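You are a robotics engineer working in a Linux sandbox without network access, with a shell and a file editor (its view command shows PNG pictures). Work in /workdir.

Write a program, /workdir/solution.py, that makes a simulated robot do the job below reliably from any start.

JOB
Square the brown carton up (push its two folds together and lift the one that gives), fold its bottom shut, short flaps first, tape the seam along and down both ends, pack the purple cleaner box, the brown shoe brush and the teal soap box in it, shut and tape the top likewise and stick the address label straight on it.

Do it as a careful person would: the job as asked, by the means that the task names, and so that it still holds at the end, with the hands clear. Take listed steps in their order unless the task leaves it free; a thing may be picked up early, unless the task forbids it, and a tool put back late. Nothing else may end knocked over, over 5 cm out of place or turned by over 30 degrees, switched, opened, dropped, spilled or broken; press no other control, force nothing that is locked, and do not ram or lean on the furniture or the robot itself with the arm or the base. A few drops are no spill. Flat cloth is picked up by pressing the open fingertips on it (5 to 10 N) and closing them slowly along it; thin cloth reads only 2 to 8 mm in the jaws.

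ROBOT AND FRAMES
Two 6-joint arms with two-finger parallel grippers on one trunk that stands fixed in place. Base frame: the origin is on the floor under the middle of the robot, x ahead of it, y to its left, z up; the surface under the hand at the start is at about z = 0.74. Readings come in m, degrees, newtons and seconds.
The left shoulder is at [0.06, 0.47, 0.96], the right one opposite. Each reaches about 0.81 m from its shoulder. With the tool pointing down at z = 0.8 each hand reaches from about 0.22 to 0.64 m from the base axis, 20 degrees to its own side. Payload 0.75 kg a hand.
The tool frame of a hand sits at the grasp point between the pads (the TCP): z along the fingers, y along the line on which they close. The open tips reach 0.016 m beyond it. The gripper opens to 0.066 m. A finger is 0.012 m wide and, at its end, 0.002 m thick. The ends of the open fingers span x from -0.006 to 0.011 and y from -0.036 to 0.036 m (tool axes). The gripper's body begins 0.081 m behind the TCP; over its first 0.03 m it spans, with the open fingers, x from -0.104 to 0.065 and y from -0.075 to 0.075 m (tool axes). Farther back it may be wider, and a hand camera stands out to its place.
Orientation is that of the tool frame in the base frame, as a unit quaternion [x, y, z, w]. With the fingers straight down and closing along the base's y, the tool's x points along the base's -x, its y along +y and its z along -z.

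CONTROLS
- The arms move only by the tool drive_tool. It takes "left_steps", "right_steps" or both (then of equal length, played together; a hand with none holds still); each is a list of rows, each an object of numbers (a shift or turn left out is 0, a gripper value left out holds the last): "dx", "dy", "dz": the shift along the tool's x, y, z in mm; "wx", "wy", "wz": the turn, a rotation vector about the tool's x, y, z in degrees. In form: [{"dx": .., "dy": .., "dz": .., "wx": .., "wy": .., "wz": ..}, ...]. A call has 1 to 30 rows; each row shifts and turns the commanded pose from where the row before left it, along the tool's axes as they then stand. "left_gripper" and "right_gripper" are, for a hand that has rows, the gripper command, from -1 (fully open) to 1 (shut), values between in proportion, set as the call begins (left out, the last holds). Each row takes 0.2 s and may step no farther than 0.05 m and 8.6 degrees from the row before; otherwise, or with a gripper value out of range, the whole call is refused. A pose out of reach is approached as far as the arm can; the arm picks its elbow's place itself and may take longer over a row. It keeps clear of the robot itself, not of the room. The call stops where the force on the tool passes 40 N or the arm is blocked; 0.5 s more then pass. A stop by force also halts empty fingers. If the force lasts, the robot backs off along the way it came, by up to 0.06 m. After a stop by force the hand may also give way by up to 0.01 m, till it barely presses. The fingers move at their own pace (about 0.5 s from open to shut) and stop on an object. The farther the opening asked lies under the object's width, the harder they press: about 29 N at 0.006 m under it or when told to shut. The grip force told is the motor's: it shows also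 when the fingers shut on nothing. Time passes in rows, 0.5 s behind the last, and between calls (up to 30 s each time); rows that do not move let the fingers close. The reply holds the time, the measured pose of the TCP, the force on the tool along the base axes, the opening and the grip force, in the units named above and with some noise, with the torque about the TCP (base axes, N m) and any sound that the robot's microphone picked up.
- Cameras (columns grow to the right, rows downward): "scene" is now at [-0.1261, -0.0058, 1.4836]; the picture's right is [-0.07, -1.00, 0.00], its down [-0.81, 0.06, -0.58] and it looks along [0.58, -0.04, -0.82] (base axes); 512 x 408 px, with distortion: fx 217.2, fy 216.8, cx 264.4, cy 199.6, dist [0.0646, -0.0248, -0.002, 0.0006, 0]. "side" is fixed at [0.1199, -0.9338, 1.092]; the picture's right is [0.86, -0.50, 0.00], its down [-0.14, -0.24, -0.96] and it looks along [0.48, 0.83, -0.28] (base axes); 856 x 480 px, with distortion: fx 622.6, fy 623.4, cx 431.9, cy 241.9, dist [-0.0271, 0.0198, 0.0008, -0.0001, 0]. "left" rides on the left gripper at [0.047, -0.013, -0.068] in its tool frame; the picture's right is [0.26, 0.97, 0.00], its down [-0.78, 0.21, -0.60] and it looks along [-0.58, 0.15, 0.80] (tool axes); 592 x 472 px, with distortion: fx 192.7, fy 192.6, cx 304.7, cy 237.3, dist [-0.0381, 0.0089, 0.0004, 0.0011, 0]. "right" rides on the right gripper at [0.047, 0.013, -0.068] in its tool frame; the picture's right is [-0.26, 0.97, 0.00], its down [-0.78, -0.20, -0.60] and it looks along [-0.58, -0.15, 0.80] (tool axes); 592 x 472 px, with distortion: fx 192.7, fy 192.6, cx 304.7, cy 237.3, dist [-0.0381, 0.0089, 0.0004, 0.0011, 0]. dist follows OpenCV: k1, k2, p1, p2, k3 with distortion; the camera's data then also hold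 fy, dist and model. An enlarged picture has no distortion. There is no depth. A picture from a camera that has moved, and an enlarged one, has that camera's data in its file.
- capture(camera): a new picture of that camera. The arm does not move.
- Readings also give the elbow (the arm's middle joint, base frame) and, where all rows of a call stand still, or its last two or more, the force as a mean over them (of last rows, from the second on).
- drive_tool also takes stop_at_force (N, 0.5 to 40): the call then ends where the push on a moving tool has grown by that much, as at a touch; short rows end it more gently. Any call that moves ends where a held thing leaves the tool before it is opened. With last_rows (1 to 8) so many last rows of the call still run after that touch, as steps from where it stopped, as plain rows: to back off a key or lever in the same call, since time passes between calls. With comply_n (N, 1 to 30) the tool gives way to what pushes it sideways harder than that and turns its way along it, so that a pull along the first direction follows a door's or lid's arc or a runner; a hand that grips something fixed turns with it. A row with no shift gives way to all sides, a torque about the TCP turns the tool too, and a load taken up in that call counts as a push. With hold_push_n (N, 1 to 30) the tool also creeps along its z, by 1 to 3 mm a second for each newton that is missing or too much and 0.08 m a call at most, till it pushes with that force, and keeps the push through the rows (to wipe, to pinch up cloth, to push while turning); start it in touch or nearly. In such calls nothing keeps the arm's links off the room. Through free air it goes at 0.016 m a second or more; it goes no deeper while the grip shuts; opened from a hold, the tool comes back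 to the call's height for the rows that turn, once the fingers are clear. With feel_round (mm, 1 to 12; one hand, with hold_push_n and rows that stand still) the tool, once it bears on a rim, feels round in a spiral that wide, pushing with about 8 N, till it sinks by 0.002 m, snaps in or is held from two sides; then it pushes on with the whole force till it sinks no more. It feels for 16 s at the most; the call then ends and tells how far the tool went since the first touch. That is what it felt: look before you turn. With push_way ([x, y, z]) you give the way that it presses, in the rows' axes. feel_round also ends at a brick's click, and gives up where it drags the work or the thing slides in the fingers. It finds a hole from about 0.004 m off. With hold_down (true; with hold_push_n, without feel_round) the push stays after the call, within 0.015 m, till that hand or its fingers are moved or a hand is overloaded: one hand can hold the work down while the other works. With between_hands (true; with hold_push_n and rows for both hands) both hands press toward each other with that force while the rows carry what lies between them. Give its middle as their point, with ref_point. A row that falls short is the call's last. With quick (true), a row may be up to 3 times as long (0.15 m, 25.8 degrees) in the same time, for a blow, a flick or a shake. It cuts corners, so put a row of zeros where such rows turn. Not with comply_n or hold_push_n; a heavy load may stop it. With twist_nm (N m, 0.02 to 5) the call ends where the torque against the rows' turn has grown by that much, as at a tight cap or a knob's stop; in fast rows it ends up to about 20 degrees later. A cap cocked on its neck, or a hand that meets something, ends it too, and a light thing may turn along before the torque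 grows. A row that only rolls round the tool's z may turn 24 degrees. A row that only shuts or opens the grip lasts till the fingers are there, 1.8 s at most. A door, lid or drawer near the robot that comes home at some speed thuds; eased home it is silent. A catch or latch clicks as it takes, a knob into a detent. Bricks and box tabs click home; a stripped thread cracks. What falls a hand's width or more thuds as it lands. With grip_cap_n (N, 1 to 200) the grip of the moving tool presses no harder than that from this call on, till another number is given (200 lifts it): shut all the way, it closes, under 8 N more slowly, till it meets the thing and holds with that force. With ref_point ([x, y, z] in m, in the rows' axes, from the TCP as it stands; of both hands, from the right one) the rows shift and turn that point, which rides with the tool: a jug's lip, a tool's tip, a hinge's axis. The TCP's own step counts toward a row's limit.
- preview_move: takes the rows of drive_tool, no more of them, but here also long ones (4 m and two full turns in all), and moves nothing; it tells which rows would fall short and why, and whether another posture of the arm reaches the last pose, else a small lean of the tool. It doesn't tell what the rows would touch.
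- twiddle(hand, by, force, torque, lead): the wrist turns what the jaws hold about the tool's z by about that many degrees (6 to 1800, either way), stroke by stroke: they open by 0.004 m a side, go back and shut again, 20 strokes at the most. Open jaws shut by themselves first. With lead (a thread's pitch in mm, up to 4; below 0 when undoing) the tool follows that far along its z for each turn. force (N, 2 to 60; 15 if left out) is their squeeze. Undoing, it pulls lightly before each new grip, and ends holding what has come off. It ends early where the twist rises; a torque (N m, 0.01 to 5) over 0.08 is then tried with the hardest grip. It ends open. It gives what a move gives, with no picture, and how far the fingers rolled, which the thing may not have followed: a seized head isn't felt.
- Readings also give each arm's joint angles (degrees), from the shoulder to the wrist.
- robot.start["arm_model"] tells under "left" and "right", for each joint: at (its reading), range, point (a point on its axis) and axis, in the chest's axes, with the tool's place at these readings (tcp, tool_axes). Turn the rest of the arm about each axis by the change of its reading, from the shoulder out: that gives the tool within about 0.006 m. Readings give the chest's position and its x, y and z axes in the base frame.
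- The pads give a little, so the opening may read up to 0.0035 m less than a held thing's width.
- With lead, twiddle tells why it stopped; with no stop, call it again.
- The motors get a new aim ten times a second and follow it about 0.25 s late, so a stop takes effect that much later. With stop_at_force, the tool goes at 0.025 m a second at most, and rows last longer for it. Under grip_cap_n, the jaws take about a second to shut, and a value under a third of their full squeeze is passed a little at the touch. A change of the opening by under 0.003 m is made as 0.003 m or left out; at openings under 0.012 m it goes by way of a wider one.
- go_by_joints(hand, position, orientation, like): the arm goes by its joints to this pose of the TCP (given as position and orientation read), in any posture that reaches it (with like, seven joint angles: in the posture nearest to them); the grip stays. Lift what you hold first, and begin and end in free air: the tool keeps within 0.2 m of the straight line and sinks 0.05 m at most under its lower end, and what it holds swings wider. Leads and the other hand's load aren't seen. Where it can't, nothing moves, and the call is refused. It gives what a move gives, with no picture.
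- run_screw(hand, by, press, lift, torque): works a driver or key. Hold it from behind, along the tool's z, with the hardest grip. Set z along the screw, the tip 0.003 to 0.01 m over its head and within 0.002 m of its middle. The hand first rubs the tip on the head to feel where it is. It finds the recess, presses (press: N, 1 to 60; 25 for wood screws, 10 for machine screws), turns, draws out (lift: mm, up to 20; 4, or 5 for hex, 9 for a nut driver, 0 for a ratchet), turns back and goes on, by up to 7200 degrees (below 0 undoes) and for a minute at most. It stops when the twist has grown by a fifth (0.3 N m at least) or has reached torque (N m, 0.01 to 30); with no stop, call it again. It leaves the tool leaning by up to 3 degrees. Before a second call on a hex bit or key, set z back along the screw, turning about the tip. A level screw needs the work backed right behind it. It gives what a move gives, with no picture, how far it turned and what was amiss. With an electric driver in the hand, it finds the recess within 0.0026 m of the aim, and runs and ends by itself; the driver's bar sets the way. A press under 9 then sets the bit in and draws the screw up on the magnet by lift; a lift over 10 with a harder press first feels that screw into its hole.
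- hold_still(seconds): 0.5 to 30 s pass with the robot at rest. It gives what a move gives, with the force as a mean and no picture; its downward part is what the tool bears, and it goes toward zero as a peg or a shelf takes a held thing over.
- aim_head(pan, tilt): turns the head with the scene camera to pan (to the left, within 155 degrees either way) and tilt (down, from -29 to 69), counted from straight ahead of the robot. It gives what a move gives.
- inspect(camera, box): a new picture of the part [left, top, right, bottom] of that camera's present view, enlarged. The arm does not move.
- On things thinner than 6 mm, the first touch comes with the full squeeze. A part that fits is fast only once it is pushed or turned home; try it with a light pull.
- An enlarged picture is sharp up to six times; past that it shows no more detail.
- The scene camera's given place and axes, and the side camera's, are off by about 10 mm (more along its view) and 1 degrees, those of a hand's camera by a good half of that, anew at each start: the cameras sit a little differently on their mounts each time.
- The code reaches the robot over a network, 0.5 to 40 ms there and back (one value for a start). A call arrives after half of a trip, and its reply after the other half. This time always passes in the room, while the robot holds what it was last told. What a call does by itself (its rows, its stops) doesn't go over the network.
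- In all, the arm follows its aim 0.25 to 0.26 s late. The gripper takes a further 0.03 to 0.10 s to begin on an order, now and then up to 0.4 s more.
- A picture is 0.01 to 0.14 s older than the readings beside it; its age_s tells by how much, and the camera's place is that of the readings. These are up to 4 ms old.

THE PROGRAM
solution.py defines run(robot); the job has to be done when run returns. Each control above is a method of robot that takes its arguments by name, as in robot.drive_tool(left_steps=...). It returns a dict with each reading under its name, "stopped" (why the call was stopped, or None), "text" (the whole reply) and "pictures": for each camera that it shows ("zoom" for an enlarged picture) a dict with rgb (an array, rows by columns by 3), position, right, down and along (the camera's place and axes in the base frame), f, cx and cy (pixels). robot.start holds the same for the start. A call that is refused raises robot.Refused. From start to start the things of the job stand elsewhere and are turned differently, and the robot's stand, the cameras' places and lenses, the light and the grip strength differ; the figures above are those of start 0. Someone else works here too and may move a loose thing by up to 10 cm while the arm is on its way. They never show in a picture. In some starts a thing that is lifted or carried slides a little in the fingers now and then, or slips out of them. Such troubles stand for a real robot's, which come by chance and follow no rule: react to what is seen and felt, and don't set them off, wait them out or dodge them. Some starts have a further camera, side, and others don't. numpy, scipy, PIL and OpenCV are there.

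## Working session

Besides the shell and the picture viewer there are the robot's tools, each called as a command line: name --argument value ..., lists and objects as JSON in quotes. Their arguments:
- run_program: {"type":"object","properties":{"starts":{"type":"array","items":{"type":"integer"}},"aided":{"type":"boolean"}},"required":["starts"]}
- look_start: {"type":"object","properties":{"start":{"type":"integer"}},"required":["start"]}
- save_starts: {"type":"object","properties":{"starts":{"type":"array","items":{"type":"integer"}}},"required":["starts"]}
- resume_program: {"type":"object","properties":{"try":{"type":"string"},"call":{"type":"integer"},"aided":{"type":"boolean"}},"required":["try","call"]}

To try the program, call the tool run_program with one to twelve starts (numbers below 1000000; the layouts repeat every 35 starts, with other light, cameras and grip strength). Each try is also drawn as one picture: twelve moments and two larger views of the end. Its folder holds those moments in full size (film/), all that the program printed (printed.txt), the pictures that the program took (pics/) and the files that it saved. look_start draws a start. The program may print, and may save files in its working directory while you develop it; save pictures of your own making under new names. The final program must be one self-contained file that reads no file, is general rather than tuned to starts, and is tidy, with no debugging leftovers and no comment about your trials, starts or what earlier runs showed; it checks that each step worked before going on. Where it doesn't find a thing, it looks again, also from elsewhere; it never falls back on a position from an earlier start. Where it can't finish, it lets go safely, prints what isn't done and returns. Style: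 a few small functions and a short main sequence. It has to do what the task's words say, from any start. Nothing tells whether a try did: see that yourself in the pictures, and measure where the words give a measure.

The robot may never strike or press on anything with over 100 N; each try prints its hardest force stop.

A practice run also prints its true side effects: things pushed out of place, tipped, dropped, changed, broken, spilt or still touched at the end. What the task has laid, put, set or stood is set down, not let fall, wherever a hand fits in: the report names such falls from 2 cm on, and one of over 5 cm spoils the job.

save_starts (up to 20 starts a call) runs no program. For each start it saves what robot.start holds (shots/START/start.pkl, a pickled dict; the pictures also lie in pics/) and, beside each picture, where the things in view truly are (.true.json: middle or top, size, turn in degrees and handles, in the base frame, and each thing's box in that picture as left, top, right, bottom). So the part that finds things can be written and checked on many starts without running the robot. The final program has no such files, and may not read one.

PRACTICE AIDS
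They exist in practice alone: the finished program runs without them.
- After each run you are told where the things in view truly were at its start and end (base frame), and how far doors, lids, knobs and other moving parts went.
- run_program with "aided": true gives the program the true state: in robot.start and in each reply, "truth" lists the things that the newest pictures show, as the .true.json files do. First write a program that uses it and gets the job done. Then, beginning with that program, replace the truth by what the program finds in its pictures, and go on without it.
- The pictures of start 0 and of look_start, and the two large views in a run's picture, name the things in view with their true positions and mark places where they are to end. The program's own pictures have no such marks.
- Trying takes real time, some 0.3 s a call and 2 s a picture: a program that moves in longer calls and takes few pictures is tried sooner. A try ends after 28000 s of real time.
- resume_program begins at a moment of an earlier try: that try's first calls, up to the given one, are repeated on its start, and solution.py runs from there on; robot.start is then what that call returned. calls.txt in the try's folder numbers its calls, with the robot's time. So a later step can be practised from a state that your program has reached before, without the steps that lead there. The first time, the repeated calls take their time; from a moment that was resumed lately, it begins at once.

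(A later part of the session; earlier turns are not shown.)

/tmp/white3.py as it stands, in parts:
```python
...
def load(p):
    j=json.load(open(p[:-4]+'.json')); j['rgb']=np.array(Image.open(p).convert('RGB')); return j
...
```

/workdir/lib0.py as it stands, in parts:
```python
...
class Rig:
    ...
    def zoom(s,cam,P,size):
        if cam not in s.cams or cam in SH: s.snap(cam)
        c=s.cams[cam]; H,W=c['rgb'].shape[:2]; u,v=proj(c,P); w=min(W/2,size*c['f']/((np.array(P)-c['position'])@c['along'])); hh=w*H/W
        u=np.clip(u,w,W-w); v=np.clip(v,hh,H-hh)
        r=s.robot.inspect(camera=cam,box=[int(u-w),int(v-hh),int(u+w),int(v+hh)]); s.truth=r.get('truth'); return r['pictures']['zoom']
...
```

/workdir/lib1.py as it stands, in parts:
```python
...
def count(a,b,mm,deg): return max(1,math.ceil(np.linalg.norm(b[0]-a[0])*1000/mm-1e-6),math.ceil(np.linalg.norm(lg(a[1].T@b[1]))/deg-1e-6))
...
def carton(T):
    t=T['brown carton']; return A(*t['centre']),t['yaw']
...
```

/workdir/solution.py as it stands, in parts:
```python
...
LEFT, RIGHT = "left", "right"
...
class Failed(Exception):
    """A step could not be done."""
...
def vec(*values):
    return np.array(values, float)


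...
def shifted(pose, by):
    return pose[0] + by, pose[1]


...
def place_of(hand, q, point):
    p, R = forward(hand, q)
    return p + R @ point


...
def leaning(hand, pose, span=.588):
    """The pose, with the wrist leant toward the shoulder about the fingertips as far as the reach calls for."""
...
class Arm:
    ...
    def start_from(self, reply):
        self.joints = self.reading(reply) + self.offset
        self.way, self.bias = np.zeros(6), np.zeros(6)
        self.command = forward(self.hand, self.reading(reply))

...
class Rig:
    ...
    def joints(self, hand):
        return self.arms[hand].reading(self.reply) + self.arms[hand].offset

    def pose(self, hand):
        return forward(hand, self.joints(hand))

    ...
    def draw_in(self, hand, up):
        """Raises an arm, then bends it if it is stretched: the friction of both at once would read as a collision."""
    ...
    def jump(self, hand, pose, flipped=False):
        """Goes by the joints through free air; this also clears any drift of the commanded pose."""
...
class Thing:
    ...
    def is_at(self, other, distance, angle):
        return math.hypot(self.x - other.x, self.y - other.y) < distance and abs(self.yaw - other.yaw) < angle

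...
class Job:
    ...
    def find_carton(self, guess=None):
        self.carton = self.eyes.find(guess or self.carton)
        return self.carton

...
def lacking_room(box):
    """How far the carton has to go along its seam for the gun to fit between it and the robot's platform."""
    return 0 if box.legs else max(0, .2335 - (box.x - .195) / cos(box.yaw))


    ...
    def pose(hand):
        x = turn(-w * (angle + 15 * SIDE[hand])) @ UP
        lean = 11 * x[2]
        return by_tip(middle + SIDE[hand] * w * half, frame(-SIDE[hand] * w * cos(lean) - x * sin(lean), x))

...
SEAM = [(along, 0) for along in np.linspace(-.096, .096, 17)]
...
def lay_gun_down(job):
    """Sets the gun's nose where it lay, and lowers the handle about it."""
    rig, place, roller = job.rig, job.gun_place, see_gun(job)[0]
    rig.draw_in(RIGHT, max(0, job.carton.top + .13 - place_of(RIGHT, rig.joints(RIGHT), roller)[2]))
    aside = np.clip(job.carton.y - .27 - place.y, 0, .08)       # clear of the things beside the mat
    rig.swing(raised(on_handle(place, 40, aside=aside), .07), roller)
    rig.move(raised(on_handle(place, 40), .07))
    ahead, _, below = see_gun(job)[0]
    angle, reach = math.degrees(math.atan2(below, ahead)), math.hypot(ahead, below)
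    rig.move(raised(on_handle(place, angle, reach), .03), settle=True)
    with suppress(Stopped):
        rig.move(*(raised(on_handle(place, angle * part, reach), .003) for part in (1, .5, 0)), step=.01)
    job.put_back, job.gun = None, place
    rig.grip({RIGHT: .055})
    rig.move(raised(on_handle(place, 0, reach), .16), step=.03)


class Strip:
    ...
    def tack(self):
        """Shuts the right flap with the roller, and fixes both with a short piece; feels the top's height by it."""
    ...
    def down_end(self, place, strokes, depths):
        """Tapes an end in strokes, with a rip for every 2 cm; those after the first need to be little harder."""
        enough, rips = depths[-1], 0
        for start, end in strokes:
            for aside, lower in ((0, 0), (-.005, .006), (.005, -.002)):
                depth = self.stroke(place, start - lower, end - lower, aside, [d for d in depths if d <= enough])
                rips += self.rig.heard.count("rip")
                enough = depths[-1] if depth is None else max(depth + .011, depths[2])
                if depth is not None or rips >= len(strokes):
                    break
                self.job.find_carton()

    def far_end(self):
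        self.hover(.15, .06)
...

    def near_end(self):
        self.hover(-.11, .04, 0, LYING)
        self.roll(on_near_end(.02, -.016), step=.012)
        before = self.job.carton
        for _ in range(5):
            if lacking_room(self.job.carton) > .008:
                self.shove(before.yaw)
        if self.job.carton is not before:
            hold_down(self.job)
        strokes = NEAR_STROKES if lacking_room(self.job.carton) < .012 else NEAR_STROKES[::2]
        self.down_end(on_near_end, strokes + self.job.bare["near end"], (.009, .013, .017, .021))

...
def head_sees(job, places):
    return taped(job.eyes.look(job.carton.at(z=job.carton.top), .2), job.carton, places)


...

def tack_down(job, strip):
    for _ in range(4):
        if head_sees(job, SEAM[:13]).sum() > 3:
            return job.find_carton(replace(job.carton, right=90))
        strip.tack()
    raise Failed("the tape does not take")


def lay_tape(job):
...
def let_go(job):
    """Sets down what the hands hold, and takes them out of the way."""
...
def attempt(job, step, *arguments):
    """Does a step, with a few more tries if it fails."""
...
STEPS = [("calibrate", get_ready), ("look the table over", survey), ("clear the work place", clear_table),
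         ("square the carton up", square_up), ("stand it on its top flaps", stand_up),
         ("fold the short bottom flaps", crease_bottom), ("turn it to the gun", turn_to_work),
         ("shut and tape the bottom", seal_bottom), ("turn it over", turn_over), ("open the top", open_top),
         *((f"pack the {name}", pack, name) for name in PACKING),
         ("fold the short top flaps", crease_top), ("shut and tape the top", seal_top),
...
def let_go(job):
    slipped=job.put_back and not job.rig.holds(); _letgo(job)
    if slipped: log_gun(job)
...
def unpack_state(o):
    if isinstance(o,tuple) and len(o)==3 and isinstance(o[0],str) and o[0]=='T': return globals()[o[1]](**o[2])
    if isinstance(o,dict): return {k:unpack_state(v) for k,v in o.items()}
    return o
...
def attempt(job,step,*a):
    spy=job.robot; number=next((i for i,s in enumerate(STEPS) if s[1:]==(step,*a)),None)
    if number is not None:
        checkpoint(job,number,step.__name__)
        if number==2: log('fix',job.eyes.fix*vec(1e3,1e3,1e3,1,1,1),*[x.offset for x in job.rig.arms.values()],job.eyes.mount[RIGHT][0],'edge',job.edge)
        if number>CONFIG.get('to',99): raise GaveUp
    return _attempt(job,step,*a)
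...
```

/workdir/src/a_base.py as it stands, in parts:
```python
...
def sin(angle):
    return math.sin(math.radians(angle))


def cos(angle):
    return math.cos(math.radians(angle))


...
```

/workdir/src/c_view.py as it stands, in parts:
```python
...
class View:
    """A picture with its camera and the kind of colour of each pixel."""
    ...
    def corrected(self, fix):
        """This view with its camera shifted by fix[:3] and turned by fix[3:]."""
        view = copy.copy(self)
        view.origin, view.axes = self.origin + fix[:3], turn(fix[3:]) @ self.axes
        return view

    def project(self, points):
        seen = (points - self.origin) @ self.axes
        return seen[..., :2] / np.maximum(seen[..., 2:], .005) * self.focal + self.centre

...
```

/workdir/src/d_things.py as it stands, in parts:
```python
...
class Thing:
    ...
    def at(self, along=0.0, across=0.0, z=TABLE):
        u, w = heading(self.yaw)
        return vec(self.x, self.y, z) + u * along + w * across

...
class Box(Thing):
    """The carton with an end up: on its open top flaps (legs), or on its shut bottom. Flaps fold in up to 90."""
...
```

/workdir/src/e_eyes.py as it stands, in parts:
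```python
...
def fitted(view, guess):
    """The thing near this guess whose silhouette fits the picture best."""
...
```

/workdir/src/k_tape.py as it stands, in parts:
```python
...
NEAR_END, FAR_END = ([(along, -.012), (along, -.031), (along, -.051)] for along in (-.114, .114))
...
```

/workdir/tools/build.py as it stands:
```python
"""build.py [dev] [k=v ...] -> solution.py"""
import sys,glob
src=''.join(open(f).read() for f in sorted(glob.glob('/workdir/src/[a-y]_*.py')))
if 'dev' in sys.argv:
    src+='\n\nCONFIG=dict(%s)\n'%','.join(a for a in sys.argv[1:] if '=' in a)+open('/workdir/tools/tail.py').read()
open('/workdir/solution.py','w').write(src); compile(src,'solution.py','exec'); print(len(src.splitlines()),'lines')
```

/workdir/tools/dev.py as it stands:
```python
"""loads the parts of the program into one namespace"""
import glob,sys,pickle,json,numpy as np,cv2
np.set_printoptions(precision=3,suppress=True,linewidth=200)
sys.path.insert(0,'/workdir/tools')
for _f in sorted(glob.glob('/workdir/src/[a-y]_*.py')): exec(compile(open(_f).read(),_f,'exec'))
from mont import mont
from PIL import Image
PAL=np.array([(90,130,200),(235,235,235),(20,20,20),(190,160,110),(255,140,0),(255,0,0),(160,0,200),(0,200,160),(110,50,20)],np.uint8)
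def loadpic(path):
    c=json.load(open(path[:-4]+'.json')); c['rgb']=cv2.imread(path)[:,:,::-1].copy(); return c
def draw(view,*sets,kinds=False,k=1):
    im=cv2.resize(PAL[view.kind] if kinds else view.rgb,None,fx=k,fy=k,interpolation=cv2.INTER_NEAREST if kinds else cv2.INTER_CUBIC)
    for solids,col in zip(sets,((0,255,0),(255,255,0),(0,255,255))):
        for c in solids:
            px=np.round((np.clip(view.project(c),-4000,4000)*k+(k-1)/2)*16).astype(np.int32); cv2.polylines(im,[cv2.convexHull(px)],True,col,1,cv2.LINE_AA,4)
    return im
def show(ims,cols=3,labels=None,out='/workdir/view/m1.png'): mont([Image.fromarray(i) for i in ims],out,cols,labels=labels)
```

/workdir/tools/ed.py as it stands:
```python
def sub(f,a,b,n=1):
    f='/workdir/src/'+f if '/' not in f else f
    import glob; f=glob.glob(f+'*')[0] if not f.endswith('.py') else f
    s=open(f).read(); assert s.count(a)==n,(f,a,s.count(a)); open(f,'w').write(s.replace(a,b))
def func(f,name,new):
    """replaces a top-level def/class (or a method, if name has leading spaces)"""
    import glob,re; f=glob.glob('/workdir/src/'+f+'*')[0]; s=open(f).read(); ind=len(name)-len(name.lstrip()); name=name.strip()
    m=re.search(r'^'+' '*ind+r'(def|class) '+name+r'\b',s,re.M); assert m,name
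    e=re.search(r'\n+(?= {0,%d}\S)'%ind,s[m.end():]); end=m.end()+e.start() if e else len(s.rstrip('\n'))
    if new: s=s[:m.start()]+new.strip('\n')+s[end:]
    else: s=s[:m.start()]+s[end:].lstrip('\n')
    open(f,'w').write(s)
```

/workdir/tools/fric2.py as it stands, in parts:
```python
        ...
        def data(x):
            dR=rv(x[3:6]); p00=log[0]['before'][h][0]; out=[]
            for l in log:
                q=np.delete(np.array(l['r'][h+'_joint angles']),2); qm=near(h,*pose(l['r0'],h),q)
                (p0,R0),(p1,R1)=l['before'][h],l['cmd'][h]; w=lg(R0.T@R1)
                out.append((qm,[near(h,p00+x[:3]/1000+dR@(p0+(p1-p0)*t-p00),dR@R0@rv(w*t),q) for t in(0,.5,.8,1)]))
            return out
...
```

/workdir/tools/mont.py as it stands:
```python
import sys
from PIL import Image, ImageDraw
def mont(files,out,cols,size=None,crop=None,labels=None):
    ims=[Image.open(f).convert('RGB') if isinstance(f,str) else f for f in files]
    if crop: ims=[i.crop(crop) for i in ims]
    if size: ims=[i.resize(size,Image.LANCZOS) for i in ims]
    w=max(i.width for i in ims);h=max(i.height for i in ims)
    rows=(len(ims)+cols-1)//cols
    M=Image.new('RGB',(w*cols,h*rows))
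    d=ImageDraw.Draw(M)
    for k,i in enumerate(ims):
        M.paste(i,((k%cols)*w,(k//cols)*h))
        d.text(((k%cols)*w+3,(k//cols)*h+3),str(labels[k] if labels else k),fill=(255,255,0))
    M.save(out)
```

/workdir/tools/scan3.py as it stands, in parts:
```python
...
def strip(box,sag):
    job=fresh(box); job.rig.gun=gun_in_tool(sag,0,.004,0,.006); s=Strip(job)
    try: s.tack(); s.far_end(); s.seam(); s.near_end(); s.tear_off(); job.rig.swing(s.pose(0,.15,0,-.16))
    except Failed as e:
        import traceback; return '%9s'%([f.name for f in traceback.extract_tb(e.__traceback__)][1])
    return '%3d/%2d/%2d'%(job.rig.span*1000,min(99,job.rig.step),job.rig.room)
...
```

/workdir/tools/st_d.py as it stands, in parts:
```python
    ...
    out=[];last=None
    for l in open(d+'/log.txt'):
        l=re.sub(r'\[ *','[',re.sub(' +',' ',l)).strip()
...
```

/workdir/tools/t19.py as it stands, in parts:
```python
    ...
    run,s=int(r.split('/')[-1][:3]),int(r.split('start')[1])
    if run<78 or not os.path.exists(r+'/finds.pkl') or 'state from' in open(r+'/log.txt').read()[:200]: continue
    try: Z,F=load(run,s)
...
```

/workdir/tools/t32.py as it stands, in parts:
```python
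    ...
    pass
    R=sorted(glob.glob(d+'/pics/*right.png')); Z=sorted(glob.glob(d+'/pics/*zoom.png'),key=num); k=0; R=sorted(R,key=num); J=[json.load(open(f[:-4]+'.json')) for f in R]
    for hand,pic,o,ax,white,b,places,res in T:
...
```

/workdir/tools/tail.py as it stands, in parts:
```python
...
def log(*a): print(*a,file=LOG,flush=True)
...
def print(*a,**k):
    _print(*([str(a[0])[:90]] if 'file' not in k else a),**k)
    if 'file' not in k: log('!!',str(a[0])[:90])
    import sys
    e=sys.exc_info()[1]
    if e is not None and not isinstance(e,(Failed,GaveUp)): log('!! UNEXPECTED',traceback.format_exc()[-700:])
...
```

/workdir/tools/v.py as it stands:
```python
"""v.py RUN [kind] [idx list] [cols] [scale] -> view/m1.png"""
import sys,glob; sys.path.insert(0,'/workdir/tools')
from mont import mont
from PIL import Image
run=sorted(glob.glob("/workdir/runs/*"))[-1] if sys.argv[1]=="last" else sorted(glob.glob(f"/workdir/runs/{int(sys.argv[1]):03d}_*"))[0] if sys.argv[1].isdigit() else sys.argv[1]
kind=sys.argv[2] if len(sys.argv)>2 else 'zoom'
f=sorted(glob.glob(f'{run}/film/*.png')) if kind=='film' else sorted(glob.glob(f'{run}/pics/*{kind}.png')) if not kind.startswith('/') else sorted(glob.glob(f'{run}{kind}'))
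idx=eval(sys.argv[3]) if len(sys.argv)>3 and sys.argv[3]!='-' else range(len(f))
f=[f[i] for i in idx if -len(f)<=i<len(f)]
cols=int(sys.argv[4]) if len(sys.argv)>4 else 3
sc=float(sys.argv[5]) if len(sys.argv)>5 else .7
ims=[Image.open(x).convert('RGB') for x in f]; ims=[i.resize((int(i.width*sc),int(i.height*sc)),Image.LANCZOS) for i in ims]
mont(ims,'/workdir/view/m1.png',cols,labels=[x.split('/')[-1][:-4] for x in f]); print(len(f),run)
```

```bash
cd /workdir/tools; cat > /tmp/sh.py <<'E'
import glob,re,math
for d in sorted(glob.glob('/workdir/runs/10[3-9]_*')):
    ref=None; last=None; out=[]; cur=None
    try: L=open(d+'/log.txt').read().split('\n')
    except: continue
    for l in L:
        m=re.search(r'find pic\d+ (\w+):(\d+) carton \(([-\d.]+) ([-\d.]+) ([-\d]+)\)',l)
        if m:
            p=tuple(map(float,m.groups()[2:])); w=m.group(1)
            if w in('far_end','near_end'):
                if cur is None or cur[0]!=w: cur=[w,last,0,0,'']; out.append(cur)
                cur[2]=max(cur[2],math.hypot(p[0]-cur[1][0],p[1]-cur[1][1])); cur[3]=max(cur[3],abs(p[2]-cur[1][2]))
            else: cur=None
            last=p
        m=re.search(r'bare pic\w+ (far|near) (\S+)',l)
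        if m:
            for c in out:
                if c[0].startswith(m.group(1)) and not c[4]: c[4]=m.group(2)
    s=[f'{c[0][0]}{c[2]*1000:.0f}/{c[3]:.0f}{c[4]}' for c in out if c[2]>.02 or c[3]>6]
    if s: print(d[-13:],s)
E
python /tmp/sh.py; cat > /tmp/tk.py <<'E'
from dev import *
import json
from PIL import Image
def view_of(d,name,fix,white):
    j=json.load(open(f'{d}/pics/{name}.json')); j['rgb']=np.array(Image.open(f'{d}/pics/{name}.png').convert('RGB'))
    return View(j,white).corrected(fix)
for d in sorted(glob.glob('/workdir/runs/10[89]_*')):
    F={k[0]:k for k in pickle.load(open(d+'/finds.pkl','rb'))}
    z=sorted((x.split('/')[-1][:-4] for x in glob.glob(d+'/pics/*zoom.png')),key=lambda s:int(s.split('_')[0]))
    s=d[-4:]
    for l in open(d+'/log.txt'):
        m=re.search(r'find pic(\d+) (tack_down:3|seal:10) carton',l)
        if m:
            n=int(m.group(1)); k=F[n]; g=Box(**k[1][1]); v=view_of(d,z[n],k[3],k[4])
            b=fitted(v,replace(g,right=60)); s+=f' {m.group(2)[0]}{b.right:.0f}'
    print(s)
E
PYTHONPATH=.:$PYTHONPATH python /tmp/tk.py
```

```text
103_start2118 ['f41/2']
108_start2147 ['f99/1###']
109_start2170 ['f36/10###']
109_start2172 ['f33/2###']
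109_start2188 ['n52/18###', 'f73/10']
2138 s60 t90 s52 t64
2140
2141 s58 t92 s52 t90
2142 s62 t90
2144 s61 t90 s52 t78
2145 s55 t66 s52 t72
2147 s60 t92 s54 t60 s86 t86 s86 t86
2149 s62 t90 s55 t67
2150 s57 t68 s52 t71
2165 s54 t58 s52 t90
2166 s61 t91 s91 t92 s91 t91 s56 t90
2168 s61 t75 s54 t53
2170 s58 t73 s88 t88 s52 t50 s84 t84
2171 s57 t82 s52 t63
2172 s56 t74 s52 t56
2174 s58 t75 s53 t66
2175 s58 t90 s52 t86
2177 s60 t89 s52 t67
2178 s54 t63 s54 t60
2181 s60 t61 s59 t58 s58 t60 s60 t63
2183 s57 t70 s86 t86 s52 t60 s85 t84
2187 s57 t60 s52 t59
2188 s52 t60 s92 t90 s54 t65
2191 s56 t78 s54 t77
```

```bash
cd /workdir/tools; grep -h "bare pic.* tack" ../runs/10[3-9]_*/log.txt | awk '{print $4}' | sort | uniq -c | sort -k1 -n -r | head -30 | tr '\n' ' '; echo; cat > /tmp/sh.py <<'E'
import glob,re,math
R=[]
for d in sorted(glob.glob('/workdir/runs/10[3-9]_*')):
    try: L=open(d+'/log.txt').read().split('== 14')[1].split('\n')
    except: continue
    last=None; cur=None
    for l in L:
        m=re.search(r'find pic\d+ (\w+):(\d+) carton \(([-\d.]+) ([-\d.]+) ([-\d]+)\)',l)
        if m: last=tuple(map(float,m.groups()[2:]))
        if 'near_end:1 ' in l and cur is None: cur=[round((.2335-(last[0]-.195)/math.cos(math.radians(last[2])))*1000),d[-4:],int(last[2]),last[1],0]; R.append(cur)
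        if cur and ('near_end:' in l or 'shove' in l) and 'out of reach' in l: cur[4]+=1
        if 'tear_off' in l or '!!' in l: cur=None
for r in sorted(R)[-22:]: print(r,end=' ')
E
python /tmp/sh.py; python - <<'E'
import pickle
d=pickle.load(open('/workdir/runs/109_start2188/data.pkl','rb'))
x=[k for k in d if k[0] in (741,744)] if isinstance(d,list) else d
for k in x: print(str(k)[:700])
E
```

```text
     94 .............      78 ....#########      16 #############       6 ......#######       6 ..###########       4 .........####       4 .....########       3 ............#       3 ..........###       2 ........#####       1 ...........#.       1 ........#.#..       1 .......######       1 ....######...       1 .############ 
[-10, '2183', -6, -0.067, 0] [-3, '2147', -10, -0.035, 0] [31, '2166', -18, -0.044, 0] [55, '2165', -25, -0.062, 0] [61, '2178', -15, -0.064, 0] [65, '2187', -10, -0.06, 0] [66, '2138', -16, -0.067, 0] [70, '2144', -20, -0.063, 0] [73, '2171', -16, -0.071, 0] [73, '2175', -16, -0.049, 0] [73, '2191', -12, -0.042, 0] [74, '2150', -18, -0.046, 0] [80, '2174', -16, -0.066, 0] [80, '2183', -7, -0.061, 4] [83, '2145', -13, -0.043, 0] [83, '2168', -6, -0.041, 0] [83, '2177', -15, -0.07, 0] [86, '2149', -21, -0.081, 0] [103, '2170', -22, -0.064, 3] [112, '2172', -7, -0.059, 0] [136, '2147', -8, -0.037, 2] [148, '2188', 0, -0.02, 3] 4
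get_ready:4
left
go_by_joints
0
[50.6 10.4 75.9  0.  94.5 50.6]
[0. 0. 0. 0. 0. 0.]
[0. 0. 0. 0. 0. 0.]
[50.6 10.4 75.9  0.  94.5 50.6]
[ -7.4 -24.8 117.    0.   89.   -7.4]
[9.2, 0.2, 5.1]
[-0.08, 0.27, 0.02]
None
```

```bash
cd /workdir/tools; head -12 exp.py | cut -c1-260; cat > /tmp/ed3.py <<'E'
from ed import *
func('k_','tack_down','''def tack_down(job, strip):
    """An open flap's inner face may pass for tape, so the tape is looked for only once the flaps may be shut."""
    for tacks in range(4):
        if (tacks or job.carton.right > 80) and head_sees(job, SEAM[:13]).sum() > 5:
            return job.find_carton(replace(job.carton, right=90))
        strip.tack()
    raise Failed("the tape does not take")
''')
sub('k_','''    rig.draw_in(RIGHT, max(0, job.carton.top + .13 - place_of(RIGHT, rig.joints(RIGHT), roller)[2]))
''','''    up = max(0, job.carton.top + .13 - place_of(RIGHT, rig.joints(RIGHT), roller)[2])
    try:
        rig.draw_in(RIGHT, up)
    except Stopped:                         # small steps do not get the arm away from the robot's body
        rig.jump(RIGHT, leaning(RIGHT, shifted(rig.pose(RIGHT), vec(0, -.06, max(up, .03)))))
''')
sub('k_','''        enough, rips = depths[-1], 0
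''','''        enough, rips, before = depths[-1], 0, self.job.carton
''')
sub('k_','''                    break
                self.job.find_carton()
''','''                    break
                if not self.job.find_carton().is_at(before, .06, 14):
                    raise Failed("the carton has shifted")
''')
sub('k_','''    def near_end(self):
''','''    def near_end(self):
        if lacking_room(self.job.carton) > .115:
            raise Failed("the carton has come too near")
''')
E
PYTHONPATH=.:$PYTHONPATH python /tmp/ed3.py; cat >> exp.py <<'E'

def unstick(job):
    X=pickle.load(open('/workdir/runs/109_start2188/states.pkl','rb')); x=[k for k in X if k['number']==14][0]
    vars(job).update(unpack_state(x['job'])); job.eyes.fix,job.eyes.mount=x['eyes'][:2]; job.robot.n=742
    for h,a in job.rig.arms.items(): vars(a).update(x['arms'][h]); a.start_from(job.robot.start)
    job.rig.taken={RIGHT:.012}; job.gun=None; job.carton=Box(.281,-.02,0,legs=False,near=90,far=90,left=90,right=90)
    job.bare={'near end':0}; job.put_back=lambda: lay_gun_down(job)
    let_go(job)
    for _,step,*a in STEPS[14:]: attempt(job,step,*a)
    let_go(job)
E
python build.py dev tries=6 src=109 exp=unstick; grep -n "CONFIG *=" ../solution.py | cut -c1-200
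```

```text
def setup(job,run):
    X=pickle.load(open(f'/workdir/runs/{run}/states.pkl','rb')); x=[s for s in X if s['t']<=job.robot.start['time_s']][-1]
    vars(job).update(unpack_state(x['job'])); job.eyes.fix,job.eyes.mount=x['eyes'][:2]; vars(job.eyes.whole).update(X[0]['eyes'][2])
    for h,a in job.rig.arms.items(): a.offset=x['arms'][h]['offset']; a.start_from(job.rig.reply)
    job.rig.taken={RIGHT:.012}
def gunlog(job,tag):
    job.robot.call('capture',camera='right'); k=job.robot.T.get('red tape gun'); p,R=job.rig.pose(RIGHT); r=job.rig.reply
    log('G',tag,r['time_s'],f"w{1000*job.rig.width(RIGHT):.1f} f{r['right_gripper_force']}",np.round(p*1000),k and [np.round(1000*R.T@(vec(*v)-p)) for v in(k['centre'],k['handles'][0])])
def drop(job):
    setup(job,'105_start2147'); rig=job.rig; gunlog(job,'start'); roller=see_gun(job)[0]
    if CONFIG.get('wait'):
        for i in range(CONFIG['wait']): rig.wait(3); gunlog(job,'wait')
2323 lines
2146:CONFIG=dict(tries=6,src=109,exp=unstick)
```

```bash
cd /workdir/tools; python build.py dev tries=6 src=109 "exp='unstick'"; grep -n "CONFIG *=" ../solution.py | cut -c1-200; sed -n 740,744p ../runs/109_start2188/calls.txt
```

```text
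2323 lines
2146:CONFIG=dict(tries=6,src=109,exp='unstick')
740 1007.8 s drive_tool
741 1008.8 s drive_tool
742 1009.7 s drive_tool
743 1009.7 s capture
744 1010.8 s drive_tool
```

resume_program --try "109_start2188" --call 742

```text
start 2188: the program ran to its end; ended at 1227 s after 165 calls; force stops 1, the hardest at 46 N; side effects: none; picture: runs/110_start2188/film.png
truly, at the start (base frame, m): brown carton middle [0.396, -0.125, 0.742], turned -82.0 degrees; purple cleaner box middle [0.293, 0.104, 0.761], turned -81.0 degrees; brown carton inside top [0.357, -0.131, 0.818], turned -82.0 degrees; brown shoe brush middle [0.371, 0.085, 0.756], turned -92.0 degrees; teal soap box middle [0.458, 0.179, 0.754], turned 92.0 degrees; address label middle [0.544, 0.152, 0.815], turned -91.0 degrees; brown carton left bottom flap middle [0.312, -0.102, 0.748], turned to 0.0 degrees (shut 90.0, open 0.0); brown carton front bottom flap middle [0.313, -0.137, 0.742], turned to 0.0 degrees (shut 90.0, open 0.0); brown carton left wall middle [0.391, -0.091, 0.748], turned to 2.0 degrees (shut 90.0, open 0.0); brown carton back bottom flap middle [0.334, -0.286, 0.751], turned to 0.0 degrees (shut 90.0, open 0.0); brown carton left top flap middle [0.47, -0.08, 0.748], turned to 0.0 degrees (shut 90.0, open 0.0); label feeder middle [0.582, 0.152, 0.777], turned -91.0 degrees; brown carton back wall middle [0.417, -0.274, 0.751], turned to 178.0 degrees (shut 90.0, open 0.0); brown carton front top flap middle [0.479, -0.114, 0.742], turned to 0.0 degrees (shut 90.0, open 0.0); brown carton right bottom flap middle [0.343, -0.32, 0.744], turned to -0.0 degrees (shut 90.0, open 0.0); brown carton back top flap middle [0.5, -0.262, 0.751], turned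 to 0.0 degrees (shut 90.0, open 0.0)
truly, at the end (base frame, m): brown carton middle [0.422, -0.138, 0.787], turned 170.0 degrees; purple cleaner box middle [0.429, -0.113, 0.768], turned -12.0 degrees; brown carton inside top [0.435, -0.063, 0.748], turned 170.0 degrees; brown shoe brush middle [0.395, -0.04, 0.764], turned -11.0 degrees; teal soap box middle [0.488, -0.059, 0.761], turned 171.0 degrees; address label middle [0.544, 0.152, 0.815], turned -91.0 degrees; red tape gun middle [0.515, -0.35, 0.767], turned 136.0 degrees; folded teal t-shirt middle [0.428, 0.463, 0.771], turned -89.0 degrees; brown carton front top flap middle [0.428, -0.101, 0.834], turned to 89.4 degrees (shut 90.0, open 0.0); folded teal t-shirt middle [0.431, 0.467, 0.75], turned -91.0 degrees; brown carton right top flap middle [0.362, -0.049, 0.83], turned to 89.7 degrees (shut 90.0, open 0.0); yellow knob middle [0.313, -0.632, 0.75], turned 90.0 degrees; brown carton back top flap middle [0.44, -0.025, 0.834], turned to 89.2 degrees (shut 90.0, open 0.0); brown carton back wall middle [0.447, 0.013, 0.788], turned to 91.0 degrees (shut 90.0, open 0.0); brown carton right wall middle [0.324, -0.043, 0.788], turned to 89.0 degrees (shut 90.0, open 0.0); brown carton left top flap middle [0.507, -0.076, 0.83], turned to 89.7 degrees (shut 90.0, open 0.0)
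truly, parts that move: brown carton left bottom flap turns from 90 (shut) to 0 (open) degrees: 0 at the start, -7.3 to 158.7 on the way, 89.7 at the end; brown carton front bottom flap turns from 90 (shut) to 0 (open) degrees: 0 at the start, -1.2 to 90.5 on the way, 89.8 at the end; brown carton left wall turns from 90 (shut) to 0 (open) degrees: 2 at the start, 2 to 135 on the way, 89 at the end; brown carton back bottom flap turns from 90 (shut) to 0 (open) degrees: 0 at the start, -0.7 to 90.5 on the way, 89.8 at the end; brown carton left top flap turns from 90 (shut) to 0 (open) degrees: 0 at the start, 0 to 117 on the way, 89.7 at the end; brown carton back wall turns from 90 (shut) to 0 (open) degrees: 178 at the start, 45 to 178 on the way, 91 at the end; brown carton front top flap turns from 90 (shut) to 0 (open) degrees: 0 at the start, -87.4 to 90.3 on the way, 89.4 at the end; brown carton right bottom flap turns from 90 (shut) to 0 (open) degrees: -0 at the start, -6.4 to 158.4 on the way, 89.7 at the end
seal_top: stopped in row 16 (right hand): the held thing left the tool; the commanded pose
seal_top: tape is missing on the near end
seal_top: the tape gun is not to be seen
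seal_top: the tape gun is not to be seen
seal_top: the tape gun is not to be seen
seal_top: the tape gun is not to be seen
```

```bash
cd /workdir; f=runs/110_start2188/log.txt; head -24 $f | cut -c1-150; m=$(grep -n '!! seal_top' $f | head -1| cut -d: -f1); sed -n "$((m-50)),$((m+24))p" $f | grep -v "line pic" | cut -c1-150;  cd tools; python v.py /workdir/runs/110_start2188 zoom "[-16,-14,-12,-3]" 4 .6
```

```text
state from /workdir/runs/109_start2188/states.pkl 1 0.3435
     gun cap1 sag39 skew7 roller[0.167 0.057 0.111] 
 744 1011.0 lay_gun_down:5       d10 R[  -8   13 -103] w22 F2 out of reach, approached as far as the arm can: row 1 (row 1: the arm would meet the rob
 745 1012.2 lay_gun_down:7       g0  R[ -2 -56 107] w22 F17 heard: snap 
 746 1018.8 lay_gun_down:9       d30 R[-60  -9  52] w22 F15 
 747 1021.6 lay_gun_down:9       d11 R[-1  1 -5] w22 F15 
 748 1022.7 lay_gun_down:10      d3  R[-1  2 -4] w22 F17 
     gun cap2 sag52 skew2 roller[0.141 0.039 0.15 ] 
 750 1024.1 lay_gun_down:13      d2  R[ 0  0 -3] w22 F3 
 751 1024.8 lay_gun_down:13      d1  R[ 0  0 -3] w22 F9 
 752 1025.6 lay_gun_down:13      d1  R[-1  0 -3] w22 F10 
 753 1030.5 lay_gun_down:15      d22 R[ 3 -2  1] w21 F6 
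 754 1032.7 lay_gun_down:17      d3  R[ 4 -2  1] w55 F3 
 755 1034.6 lay_gun_down:18      d7  R[-1  0  1] w55 F9 
 756 1036.0 tried:3              d3  L[-3  0  1] w66 F2 R[-1  1  3] w66 F7 
 757 1037.3 tried:3              d4  L[-1 -4 11] w66 F13 R[0 0 3] w66 F8 
 758 1039.1 tried:3              d6  L[-5 -1 10] w66 F7 R[ 0 -2  1] w66 F9 
 759 1040.5 tried:3              g0  L[  3 190   2] w66 F11 
 760 1043.0 tried:3              g0  R[-77 116   4] w66 F12 
== 14 seal_top after call 760 t=1043.0 real 52
     find pic0 put_right:4 carton (0.281 -0.020 -0) 0.2s
 762 1049.5 squeeze:10           d28 L[ 0  1 -3] w66 F4 R[ 0  0 -2] w66 F5 
     find pic1 squeeze:10 carton (0.281 -0.020 -0) 0.2s
 764 1051.0 squeeze:12           d4  L[1 2 0] w66 F9 R[0 0 1] w66 F10 
 796 1102.2 take_gun:6           d1  R[-3 -1 -2] w55 F10 
 797 1103.1 take_gun:6           d1  R[-3  1 -2] w55 F10 
 798 1104.4 take_gun:7           d3  R[-3  1 -2] w23 F5 
 799 1105.6 take_gun:8           d3  R[-2  1 -1] w23 F4 
 800 1107.5 take_gun:10          d7  R[ 0 -1 -3] w22 F12 
 801 1108.6 take_gun:11          d3  R[ 0  0 -2] w22 F13 
 802 1110.2 take_gun:12          d5  R[-1 -2 -4] w22 F12 
     find pic8 seal:10 carton (0.426 -0.063 -10) 0.2s
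     gun cap3 sag50 skew-1 roller[0.135 0.029 0.142] 
     bare pic9 tack #############
     find pic10 tack_down:4 carton (0.426 -0.063 -10) 0.2s
 807 1117.7 near_end:3           d30 R[132 -78  95] w22 F1 
 808 1120.2 near_end:3           d10 R[ 0 -1 -5] w22 F3 
     gun cap4 sag49 skew-1 roller[0.137 0.03  0.142] 
 811 1121.8 near_end:3           d2  R[ 0 -1 -7] w22 F19 
 812 1122.5 near_end:3           d1  R[-1  1 -1] w22 F18 
 813 1124.0 near_end:4           d5  R[-1  0 -1] w22 F13 
 814 1125.2 near_end:12          d3  R[ 0  0 -1] w22 F19 
     gun cap5 sag50 skew-1 roller[0.134 0.031 0.141] 
 817 1126.8 near_end:12          d2  R[1 0 0] w22 F13 
 818 1128.3 near_end:12          d5  R[-3  2 -1] w22 F19 heard: rip 
 819 1129.3 near_end:12          d2  R[-3  2  0] w22 F19 
 820 1130.6 near_end:12          d4  R[ 1  0 -1] w22 F13 
D near h-29 sag48 a0 e2 w22 d9 R > R
 821 1131.6 near_end:12          d2  R[ 0  0 -2] w22 F20 
     gun cap6 sag49 skew1 roller[0.136 0.036 0.139] 
 824 1133.1 near_end:12          d2  R[ 2 -1  0] w22 F12 
 825 1134.7 near_end:12          d5  R[-4  2 -1] w22 F20 
 826 1135.6 near_end:12          d2  R[-6  3 -1] w22 F20 heard: rip 
 827 1136.8 near_end:12          d3  R[-5  3  1] w22 F19 
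 828 1138.4 near_end:12          d5  R[ 1 -1  0] w22 F13 
D near h-35 sag48 a0 e2 w22 d13 R > R
 829 1139.5 near_end:12          d3  R[-1 -1 -1] w22 F12 
     gun cap7 sag49 skew2 roller[0.135 0.041 0.14 ] 
 832 1141.1 near_end:12          d2  R[ 0 -1 -1] w22 F13 
 833 1142.6 near_end:12          d5  R[-3  1  0] w22 F21 
 834 1143.6 near_end:12          d2  R[-6  2  1] w22 F21 heard: rip 
 835 1144.5 near_end:12          d2  R[-3  1  1] w23 F6 
 836 1146.1 near_end:12          d5  R[ 1 -1  0] w23 F14 
D near h-16 sag47 a0 e2 w23 d13 R > R
 837 1148.0 tear_off:2           d7  R[ 1 -4 -2] w23 F13 heard: snap 
     gun cap8 sag49 skew5 roller[0.135 0.049 0.139] 
 839 1152.7 tear_off:4           d18 R[ 0 -2 -8] w22 F19 
     gun cap9 sag49 skew3 roller[0.134 0.045 0.136] 
 841 1154.4 lay_gun_down:5       d4  R[ 2 -3 -4] w22 F3 
 842 1158.7 lay_gun_down:9       d30 R[113  50 141] w0 F6 heard: thud stopped in row 16 (right hand): the held thing left the tool
!! seal_top: stopped in row 16 (right hand): the held thing left the tool; the commanded pose
 843 1159.8 tried:3              d3  L[0 0 0] w66 F4 R[0 0 0] w0 F5 
 844 1161.0 tried:3              d3  L[ 4  0 15] w66 F18 R[-2  2 12] w0 F8 
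 845 1162.7 tried:3              d6  L[-1  5 16] w66 F6 R[-5  0 12] w0 F11 
 846 1164.5 tried:3              g0  L[-167  240    2] w66 F12 
 847 1166.2 tried:3              g0  R[-243    0 -107] w0 F13 
     GUN pic15 None -
     find pic16 far_end_taped:1 carton (0.430 -0.063 -10) 0.1s
 850 1172.0 far_end_taped:2      d24 R[-2 -2  0] w66 F24 
 851 1173.3 far_end_taped:3      d4  R[-1 -1  2] w66 F31 
 852 1174.1 far_end_taped:3      d1  R[ 0  1 -2] w66 F29 
 854 1175.6 far_end_taped:5      d4  R[-1  0 -1] w66 F8 
     bare piccap10 far ###
 855 1181.1 find_bare:3          d24 R[-2  2  0] w66 F14 
     bare pic17 seam #################
     bare pic18 near .##
!! seal_top: tape is missing on the near end
 858 1182.4 tried:3              d3  L[ 1  0 -8] w66 F5 R[-2  2  1] w66 F8 
 859 1183.8 tried:3              d4  L[ 0 -1 -4] w66 F11 R[-1  2 -2] w66 F12 
 860 1184.7 tried:3              d2  L[ 2 -1 -3] w66 F5 R[-1  1 -1] w66 F2 
 861 1185.6 tried:3              g0  L[  0   1 -35] w66 F13 
 862 1186.5 tried:3              g0  R[  2  -2 -40] w66 F8 
 863 1188.6 seal:5               d8  L[-4  0 -2] w66 F9 R[-1  1 -1] w66 F12 
     FIND FAILED pic21 Gun(x=0.4822912993425676, y=-0.6956120379632099, yaw=6.0, size=(0, 0, 0), colours=(4, 5), name='tape gun') | -
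!! seal_top: the tape gun is not to be seen
4 /workdir/runs/110_start2188
```

View /workdir/view/m1.png

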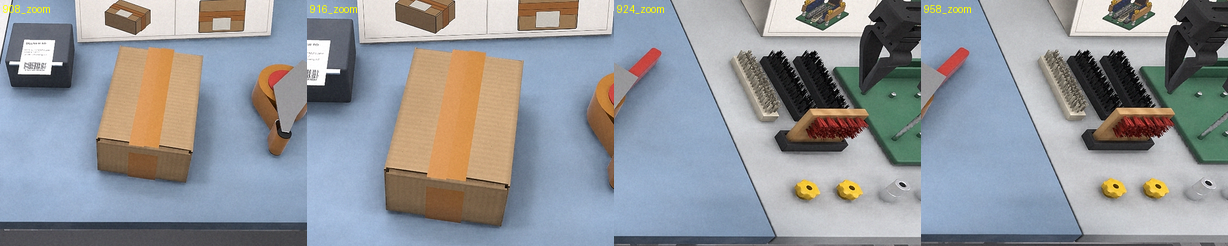

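```bash
cd /workdir; grep -H "left the tool" runs/09[3-9]_*/log.txt runs/10*/log.txt runs/110*/log.txt | grep -v "!!" | grep "right hand" | sed 's/runs.//; s/.log.txt//; s/  */ /g' | cut -c1-125; cd tools; cat > /tmp/nb.py <<'E'
from dev import *
import json
from PIL import Image
def view_of(d,name,fix,white):
    j=json.load(open(f'{d}/pics/{name}.json')); j['rgb']=np.array(Image.open(f'{d}/pics/{name}.png').convert('RGB'))
    return View(j,white).corrected(fix)
ims=[];labs=[]
for d in sorted(glob.glob('/workdir/runs/10[589]_*')+glob.glob('/workdir/runs/110_*')):
    if '2181' in d: continue
    F={k[0]:k for k in pickle.load(open(d+'/finds.pkl','rb'))}
    z=sorted((x.split('/')[-1][:-4] for x in glob.glob(d+'/pics/*zoom.png')),key=lambda s:int(s.split('_')[0]))
    for l in open(d+'/log.txt'):
        m=re.search(r'bare pic(\d+) (near|seam) (\S+)',l)
        if m and '.' in m.group(3):
            n=int(m.group(1)); k=F[max(i for i in F if i<n)]; g=Box(**k[2][1]); v=view_of(d,z[n],k[3],k[4])
            im=v.rgb.copy(); P=NEAR_END if m.group(2)=='near' else SEAM
            for (a,h),c in zip(P,m.group(3)):
                for ac in (.001,.013): cv2.circle(im,tuple(v.project(g.at(a,ac,g.top+h)).astype(int)),1,(0,255,0) if c=='#' else (0,0,255),-1)
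            c=v.project(g.at(-.114 if m.group(2)=='near' else 0,0,g.top-.02*(m.group(2)=='near'))).astype(int); r=70 if m.group(2)=='near' else 130
            ims.append(Image.fromarray(im).crop((c[0]-r,c[1]-r,c[0]+r,c[1]+r)).resize((280,280),Image.LANCZOS)); labs.append(d[-13:]+' '+m.group(3))
from mont import mont
mont(ims,'/workdir/view/m1.png',4,labels=labs); print(labs)
E
PYTHONPATH=.:$PYTHONPATH python /tmp/nb.py
```

```text
100_start2039: 635 852.1 lay_gun_down:4 d30 R[ 27 56 106] w0 F1 heard: thud stopped in row 25 (right hand): the held thing le
100_start2059:1023 1298.3 lay_gun_down:4 d30 R[40 40 95] w0 F7 heard: thud stopped in row 22 (right hand): the held thing lef
102_start2100: 371 475.2 lay_gun_down:4 d30 R[ 12 187 203] w0 F5 stopped in row 15 (right hand): the held thing left the tool
102_start2113: 289 419.3 take_gun:13 d7 R[-36 -6 -62] w21 F2 stopped in row 4 (right hand): the held thing left the tool
102_start2119: 201 295.5 take_gun:13 d7 R[-26 -4 -40] w0 F2 stopped in row 5 (right hand): the held thing left the tool
105_start2123: 641 860.1 lay_gun_down:7 d2 R[ 0 -3 -2] w0 F5 stopped in row 2 (right hand): the held thing left the tool
105_start2123: 642 861.1 tried:3 d3 L[0 0 0] w66 F2 R[0 0 0] w0 F4 stopped in row 1 (right hand): the held thing left the too
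105_start2147: 328 434.2 lay_gun_down:4 d30 R[ -9 -22 85] w0 F3 heard: thud stopped in row 28 (right hand): the held thing le
105_start2169: 616 829.0 lay_gun_down:4 d30 R[53 49 98] w0 F3 stopped in row 22 (right hand): the held thing left the tool
108_start2147: 735 1008.1 lay_gun_down:11 d20 R[ 60 10 147] w0 F10 stopped in row 5 (right hand): the held thing left the too
109_start2181: 946 1099.0 lay_gun_down:5 d16 R[-74 123 174] w0 F3 heard: thud stopped in row 8 (right hand): the held thing l
110_start2188: 842 1158.7 lay_gun_down:9 d30 R[113 50 141] w0 F6 heard: thud stopped in row 16 (right hand): the held thing l
['105_start2100 ....#############', '105_start2100 ###############..', '105_start2100 ################.', '105_start2100 ################.', '108_start2147 .##', '108_start2166 ..###############', '108_start2166 ..###############', '109_start2170 .################', '109_start2170 ..###############', '109_start2183 #############.###', '109_start2183 .##', '110_start2188 .##']
```

View /workdir/view/m1.png

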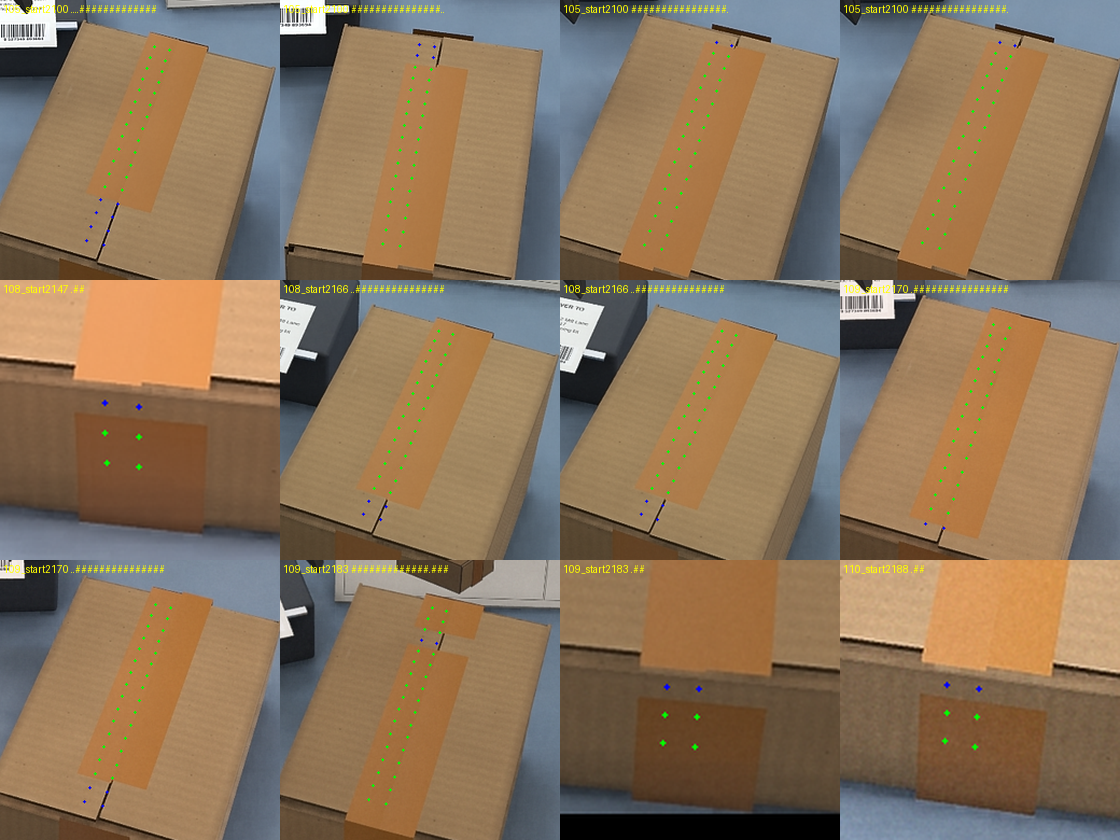

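```bash
cd /workdir/tools; cat > /tmp/sm.py <<'E'
import glob,re,math
for d in sorted(glob.glob('/workdir/runs/10[589]_*')):
    if '2181' in d: continue
    L=open(d+'/log.txt').read().split('\n'); cur=None; last=None; rows=[]
    for i,l in enumerate(L):
        m=re.search(r'find pic\d+ (\w+):(\d+) carton \(([-\d.]+) ([-\d.]+) ([-\d]+)\)',l)
        if m:
            p=tuple(map(float,m.groups()[2:]))
            if cur and 'after' not in cur and len(cur['r'])==5: cur['after']=(m.group(1)[:5],round(1000*((p[0]-last[0])*math.cos(math.radians(last[2]))+(p[1]-last[1])*math.sin(math.radians(last[2])))))
            last=p
        if l.startswith('=='): ph=l.split()[1]
        if ' seam:6 ' in l:
            if cur is None or len(cur['r'])==5: cur=dict(ph=ph,r=[],line=[]); rows.append(cur)
            cur['r'].append(l.count('rip')); m=re.search(r'> \[ *([-\d]+) +([-\d]+) +([-\d]+)\]',L[i+1]); cur['line'].append(tuple(map(int,m.groups())) if m else None); cur['lag']=re.search(r'R\[(.*?)\]',l).group(1).split()
        m=re.search(r'bare pic\d+ seam (\S+)',l)
        if m and cur and 'seen' not in cur: cur['seen']=m.group(1)
    for c in rows:
        bad='.' in c.get('seen','')
        print(d[-4:],c['ph'],''.join(map(str,c['r'])),c['line'][0],c['line'][-1],c.get('after'),c.get('seen') if bad else '') if bad or c['ph']=='7' and d[-13:-10]!='105' else None
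E
python /tmp/sm.py
```

```text
2100 6 10000 (89, -16, 2) (-98, -2, -1) ('near_', -4) ....#############
2100 13 11110 (85, -4, 2) (-106, 7, -8) ('shove', 32) ###############..
2100 13 12211 (101, -5, 11) (-98, -2, 1) ('far_e', 0) ################.
2100 13 11111 (97, 2, 16) (-107, 2, 10) ('far_e', 0) ################.
2138 7 11111 (94, -4, 9) (-106, -1, 5) ('far_e', -6) 
2141 7 11111 (96, -2, 18) (-96, 2, 17) ('far_e', -2) 
2142 7 11211 (96, -5, 11) (-95, 7, 11) ('far_e', -3) 
2144 7 11121 (94, -5, 9) (-105, -4, -2) ('far_e', -1) 
2145 7 11111 (95, -2, 15) (-95, -2, 13) ('far_e', 10) 
2147 7 11111 (94, 4, 20) (-95, 7, 21) ('far_e', -1) 
2149 7 11111 (97, -3, 9) (-93, 6, 12) ('far_e', 0) 
2150 7 11111 (96, 0, 16) (-95, 1, 12) ('far_e', 0) 
2165 7 11111 (92, 1, 13) (-98, 6, 11) ('far_e', 4) 
2166 7 11110 (92, -6, 7) (-99, -7, 2) ('near_', -7) ..###############
2166 7 10000 (101, -4, 11) (-108, -10, -3) ('far_e', -2) ..###############
2166 7 11111 (110, -1, 12) (-106, 1, 0) ('far_e', 0) 
2168 7 11111 (97, -5, 19) (-96, -3, 18) ('far_e', 5) 
2170 7 11111 (93, -2, 12) (-103, -6, 3) ('near_', -3) .################
2170 7 12211 (107, -2, 11) (-97, 5, 8) ('far_e', 0) 
2170 14 11000 (93, -2, 10) (-106, 10, 6) ('shove', 46) ..###############
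2171 7 11111 (95, 0, 13) (-98, 6, 11) ('far_e', -2) 
2172 7 10111 (99, -3, 0) (-94, 7, 9) ('far_e', 2) 
2174 7 11111 (95, -3, 9) (-100, 2, -4) ('far_e', -1) 
2175 7 11111 (95, -2, 13) (-101, -5, 3) ('near_', -4) 
2177 7 11111 (94, -6, 7) (-98, -2, -4) ('near_', -4) 
2178 7 11111 (97, -12, 13) (-105, 3, 1) ('far_e', 0) 
2183 7 10111 (89, -5, 8) (-101, 1, -5) ('far_e', 4) #############.###
2183 7 11111 (98, -6, 15) (-106, 3, 4) ('far_e', 0) 
2187 7 11111 (94, -7, 9) (-102, 2, 1) ('near_', 2) 
2188 7 12111 (90, -6, 5) (-100, 1, -12) ('near_', 7) 
2191 7 11111 (95, -5, 11) (-101, 4, 5) ('far_e', 1) 
```

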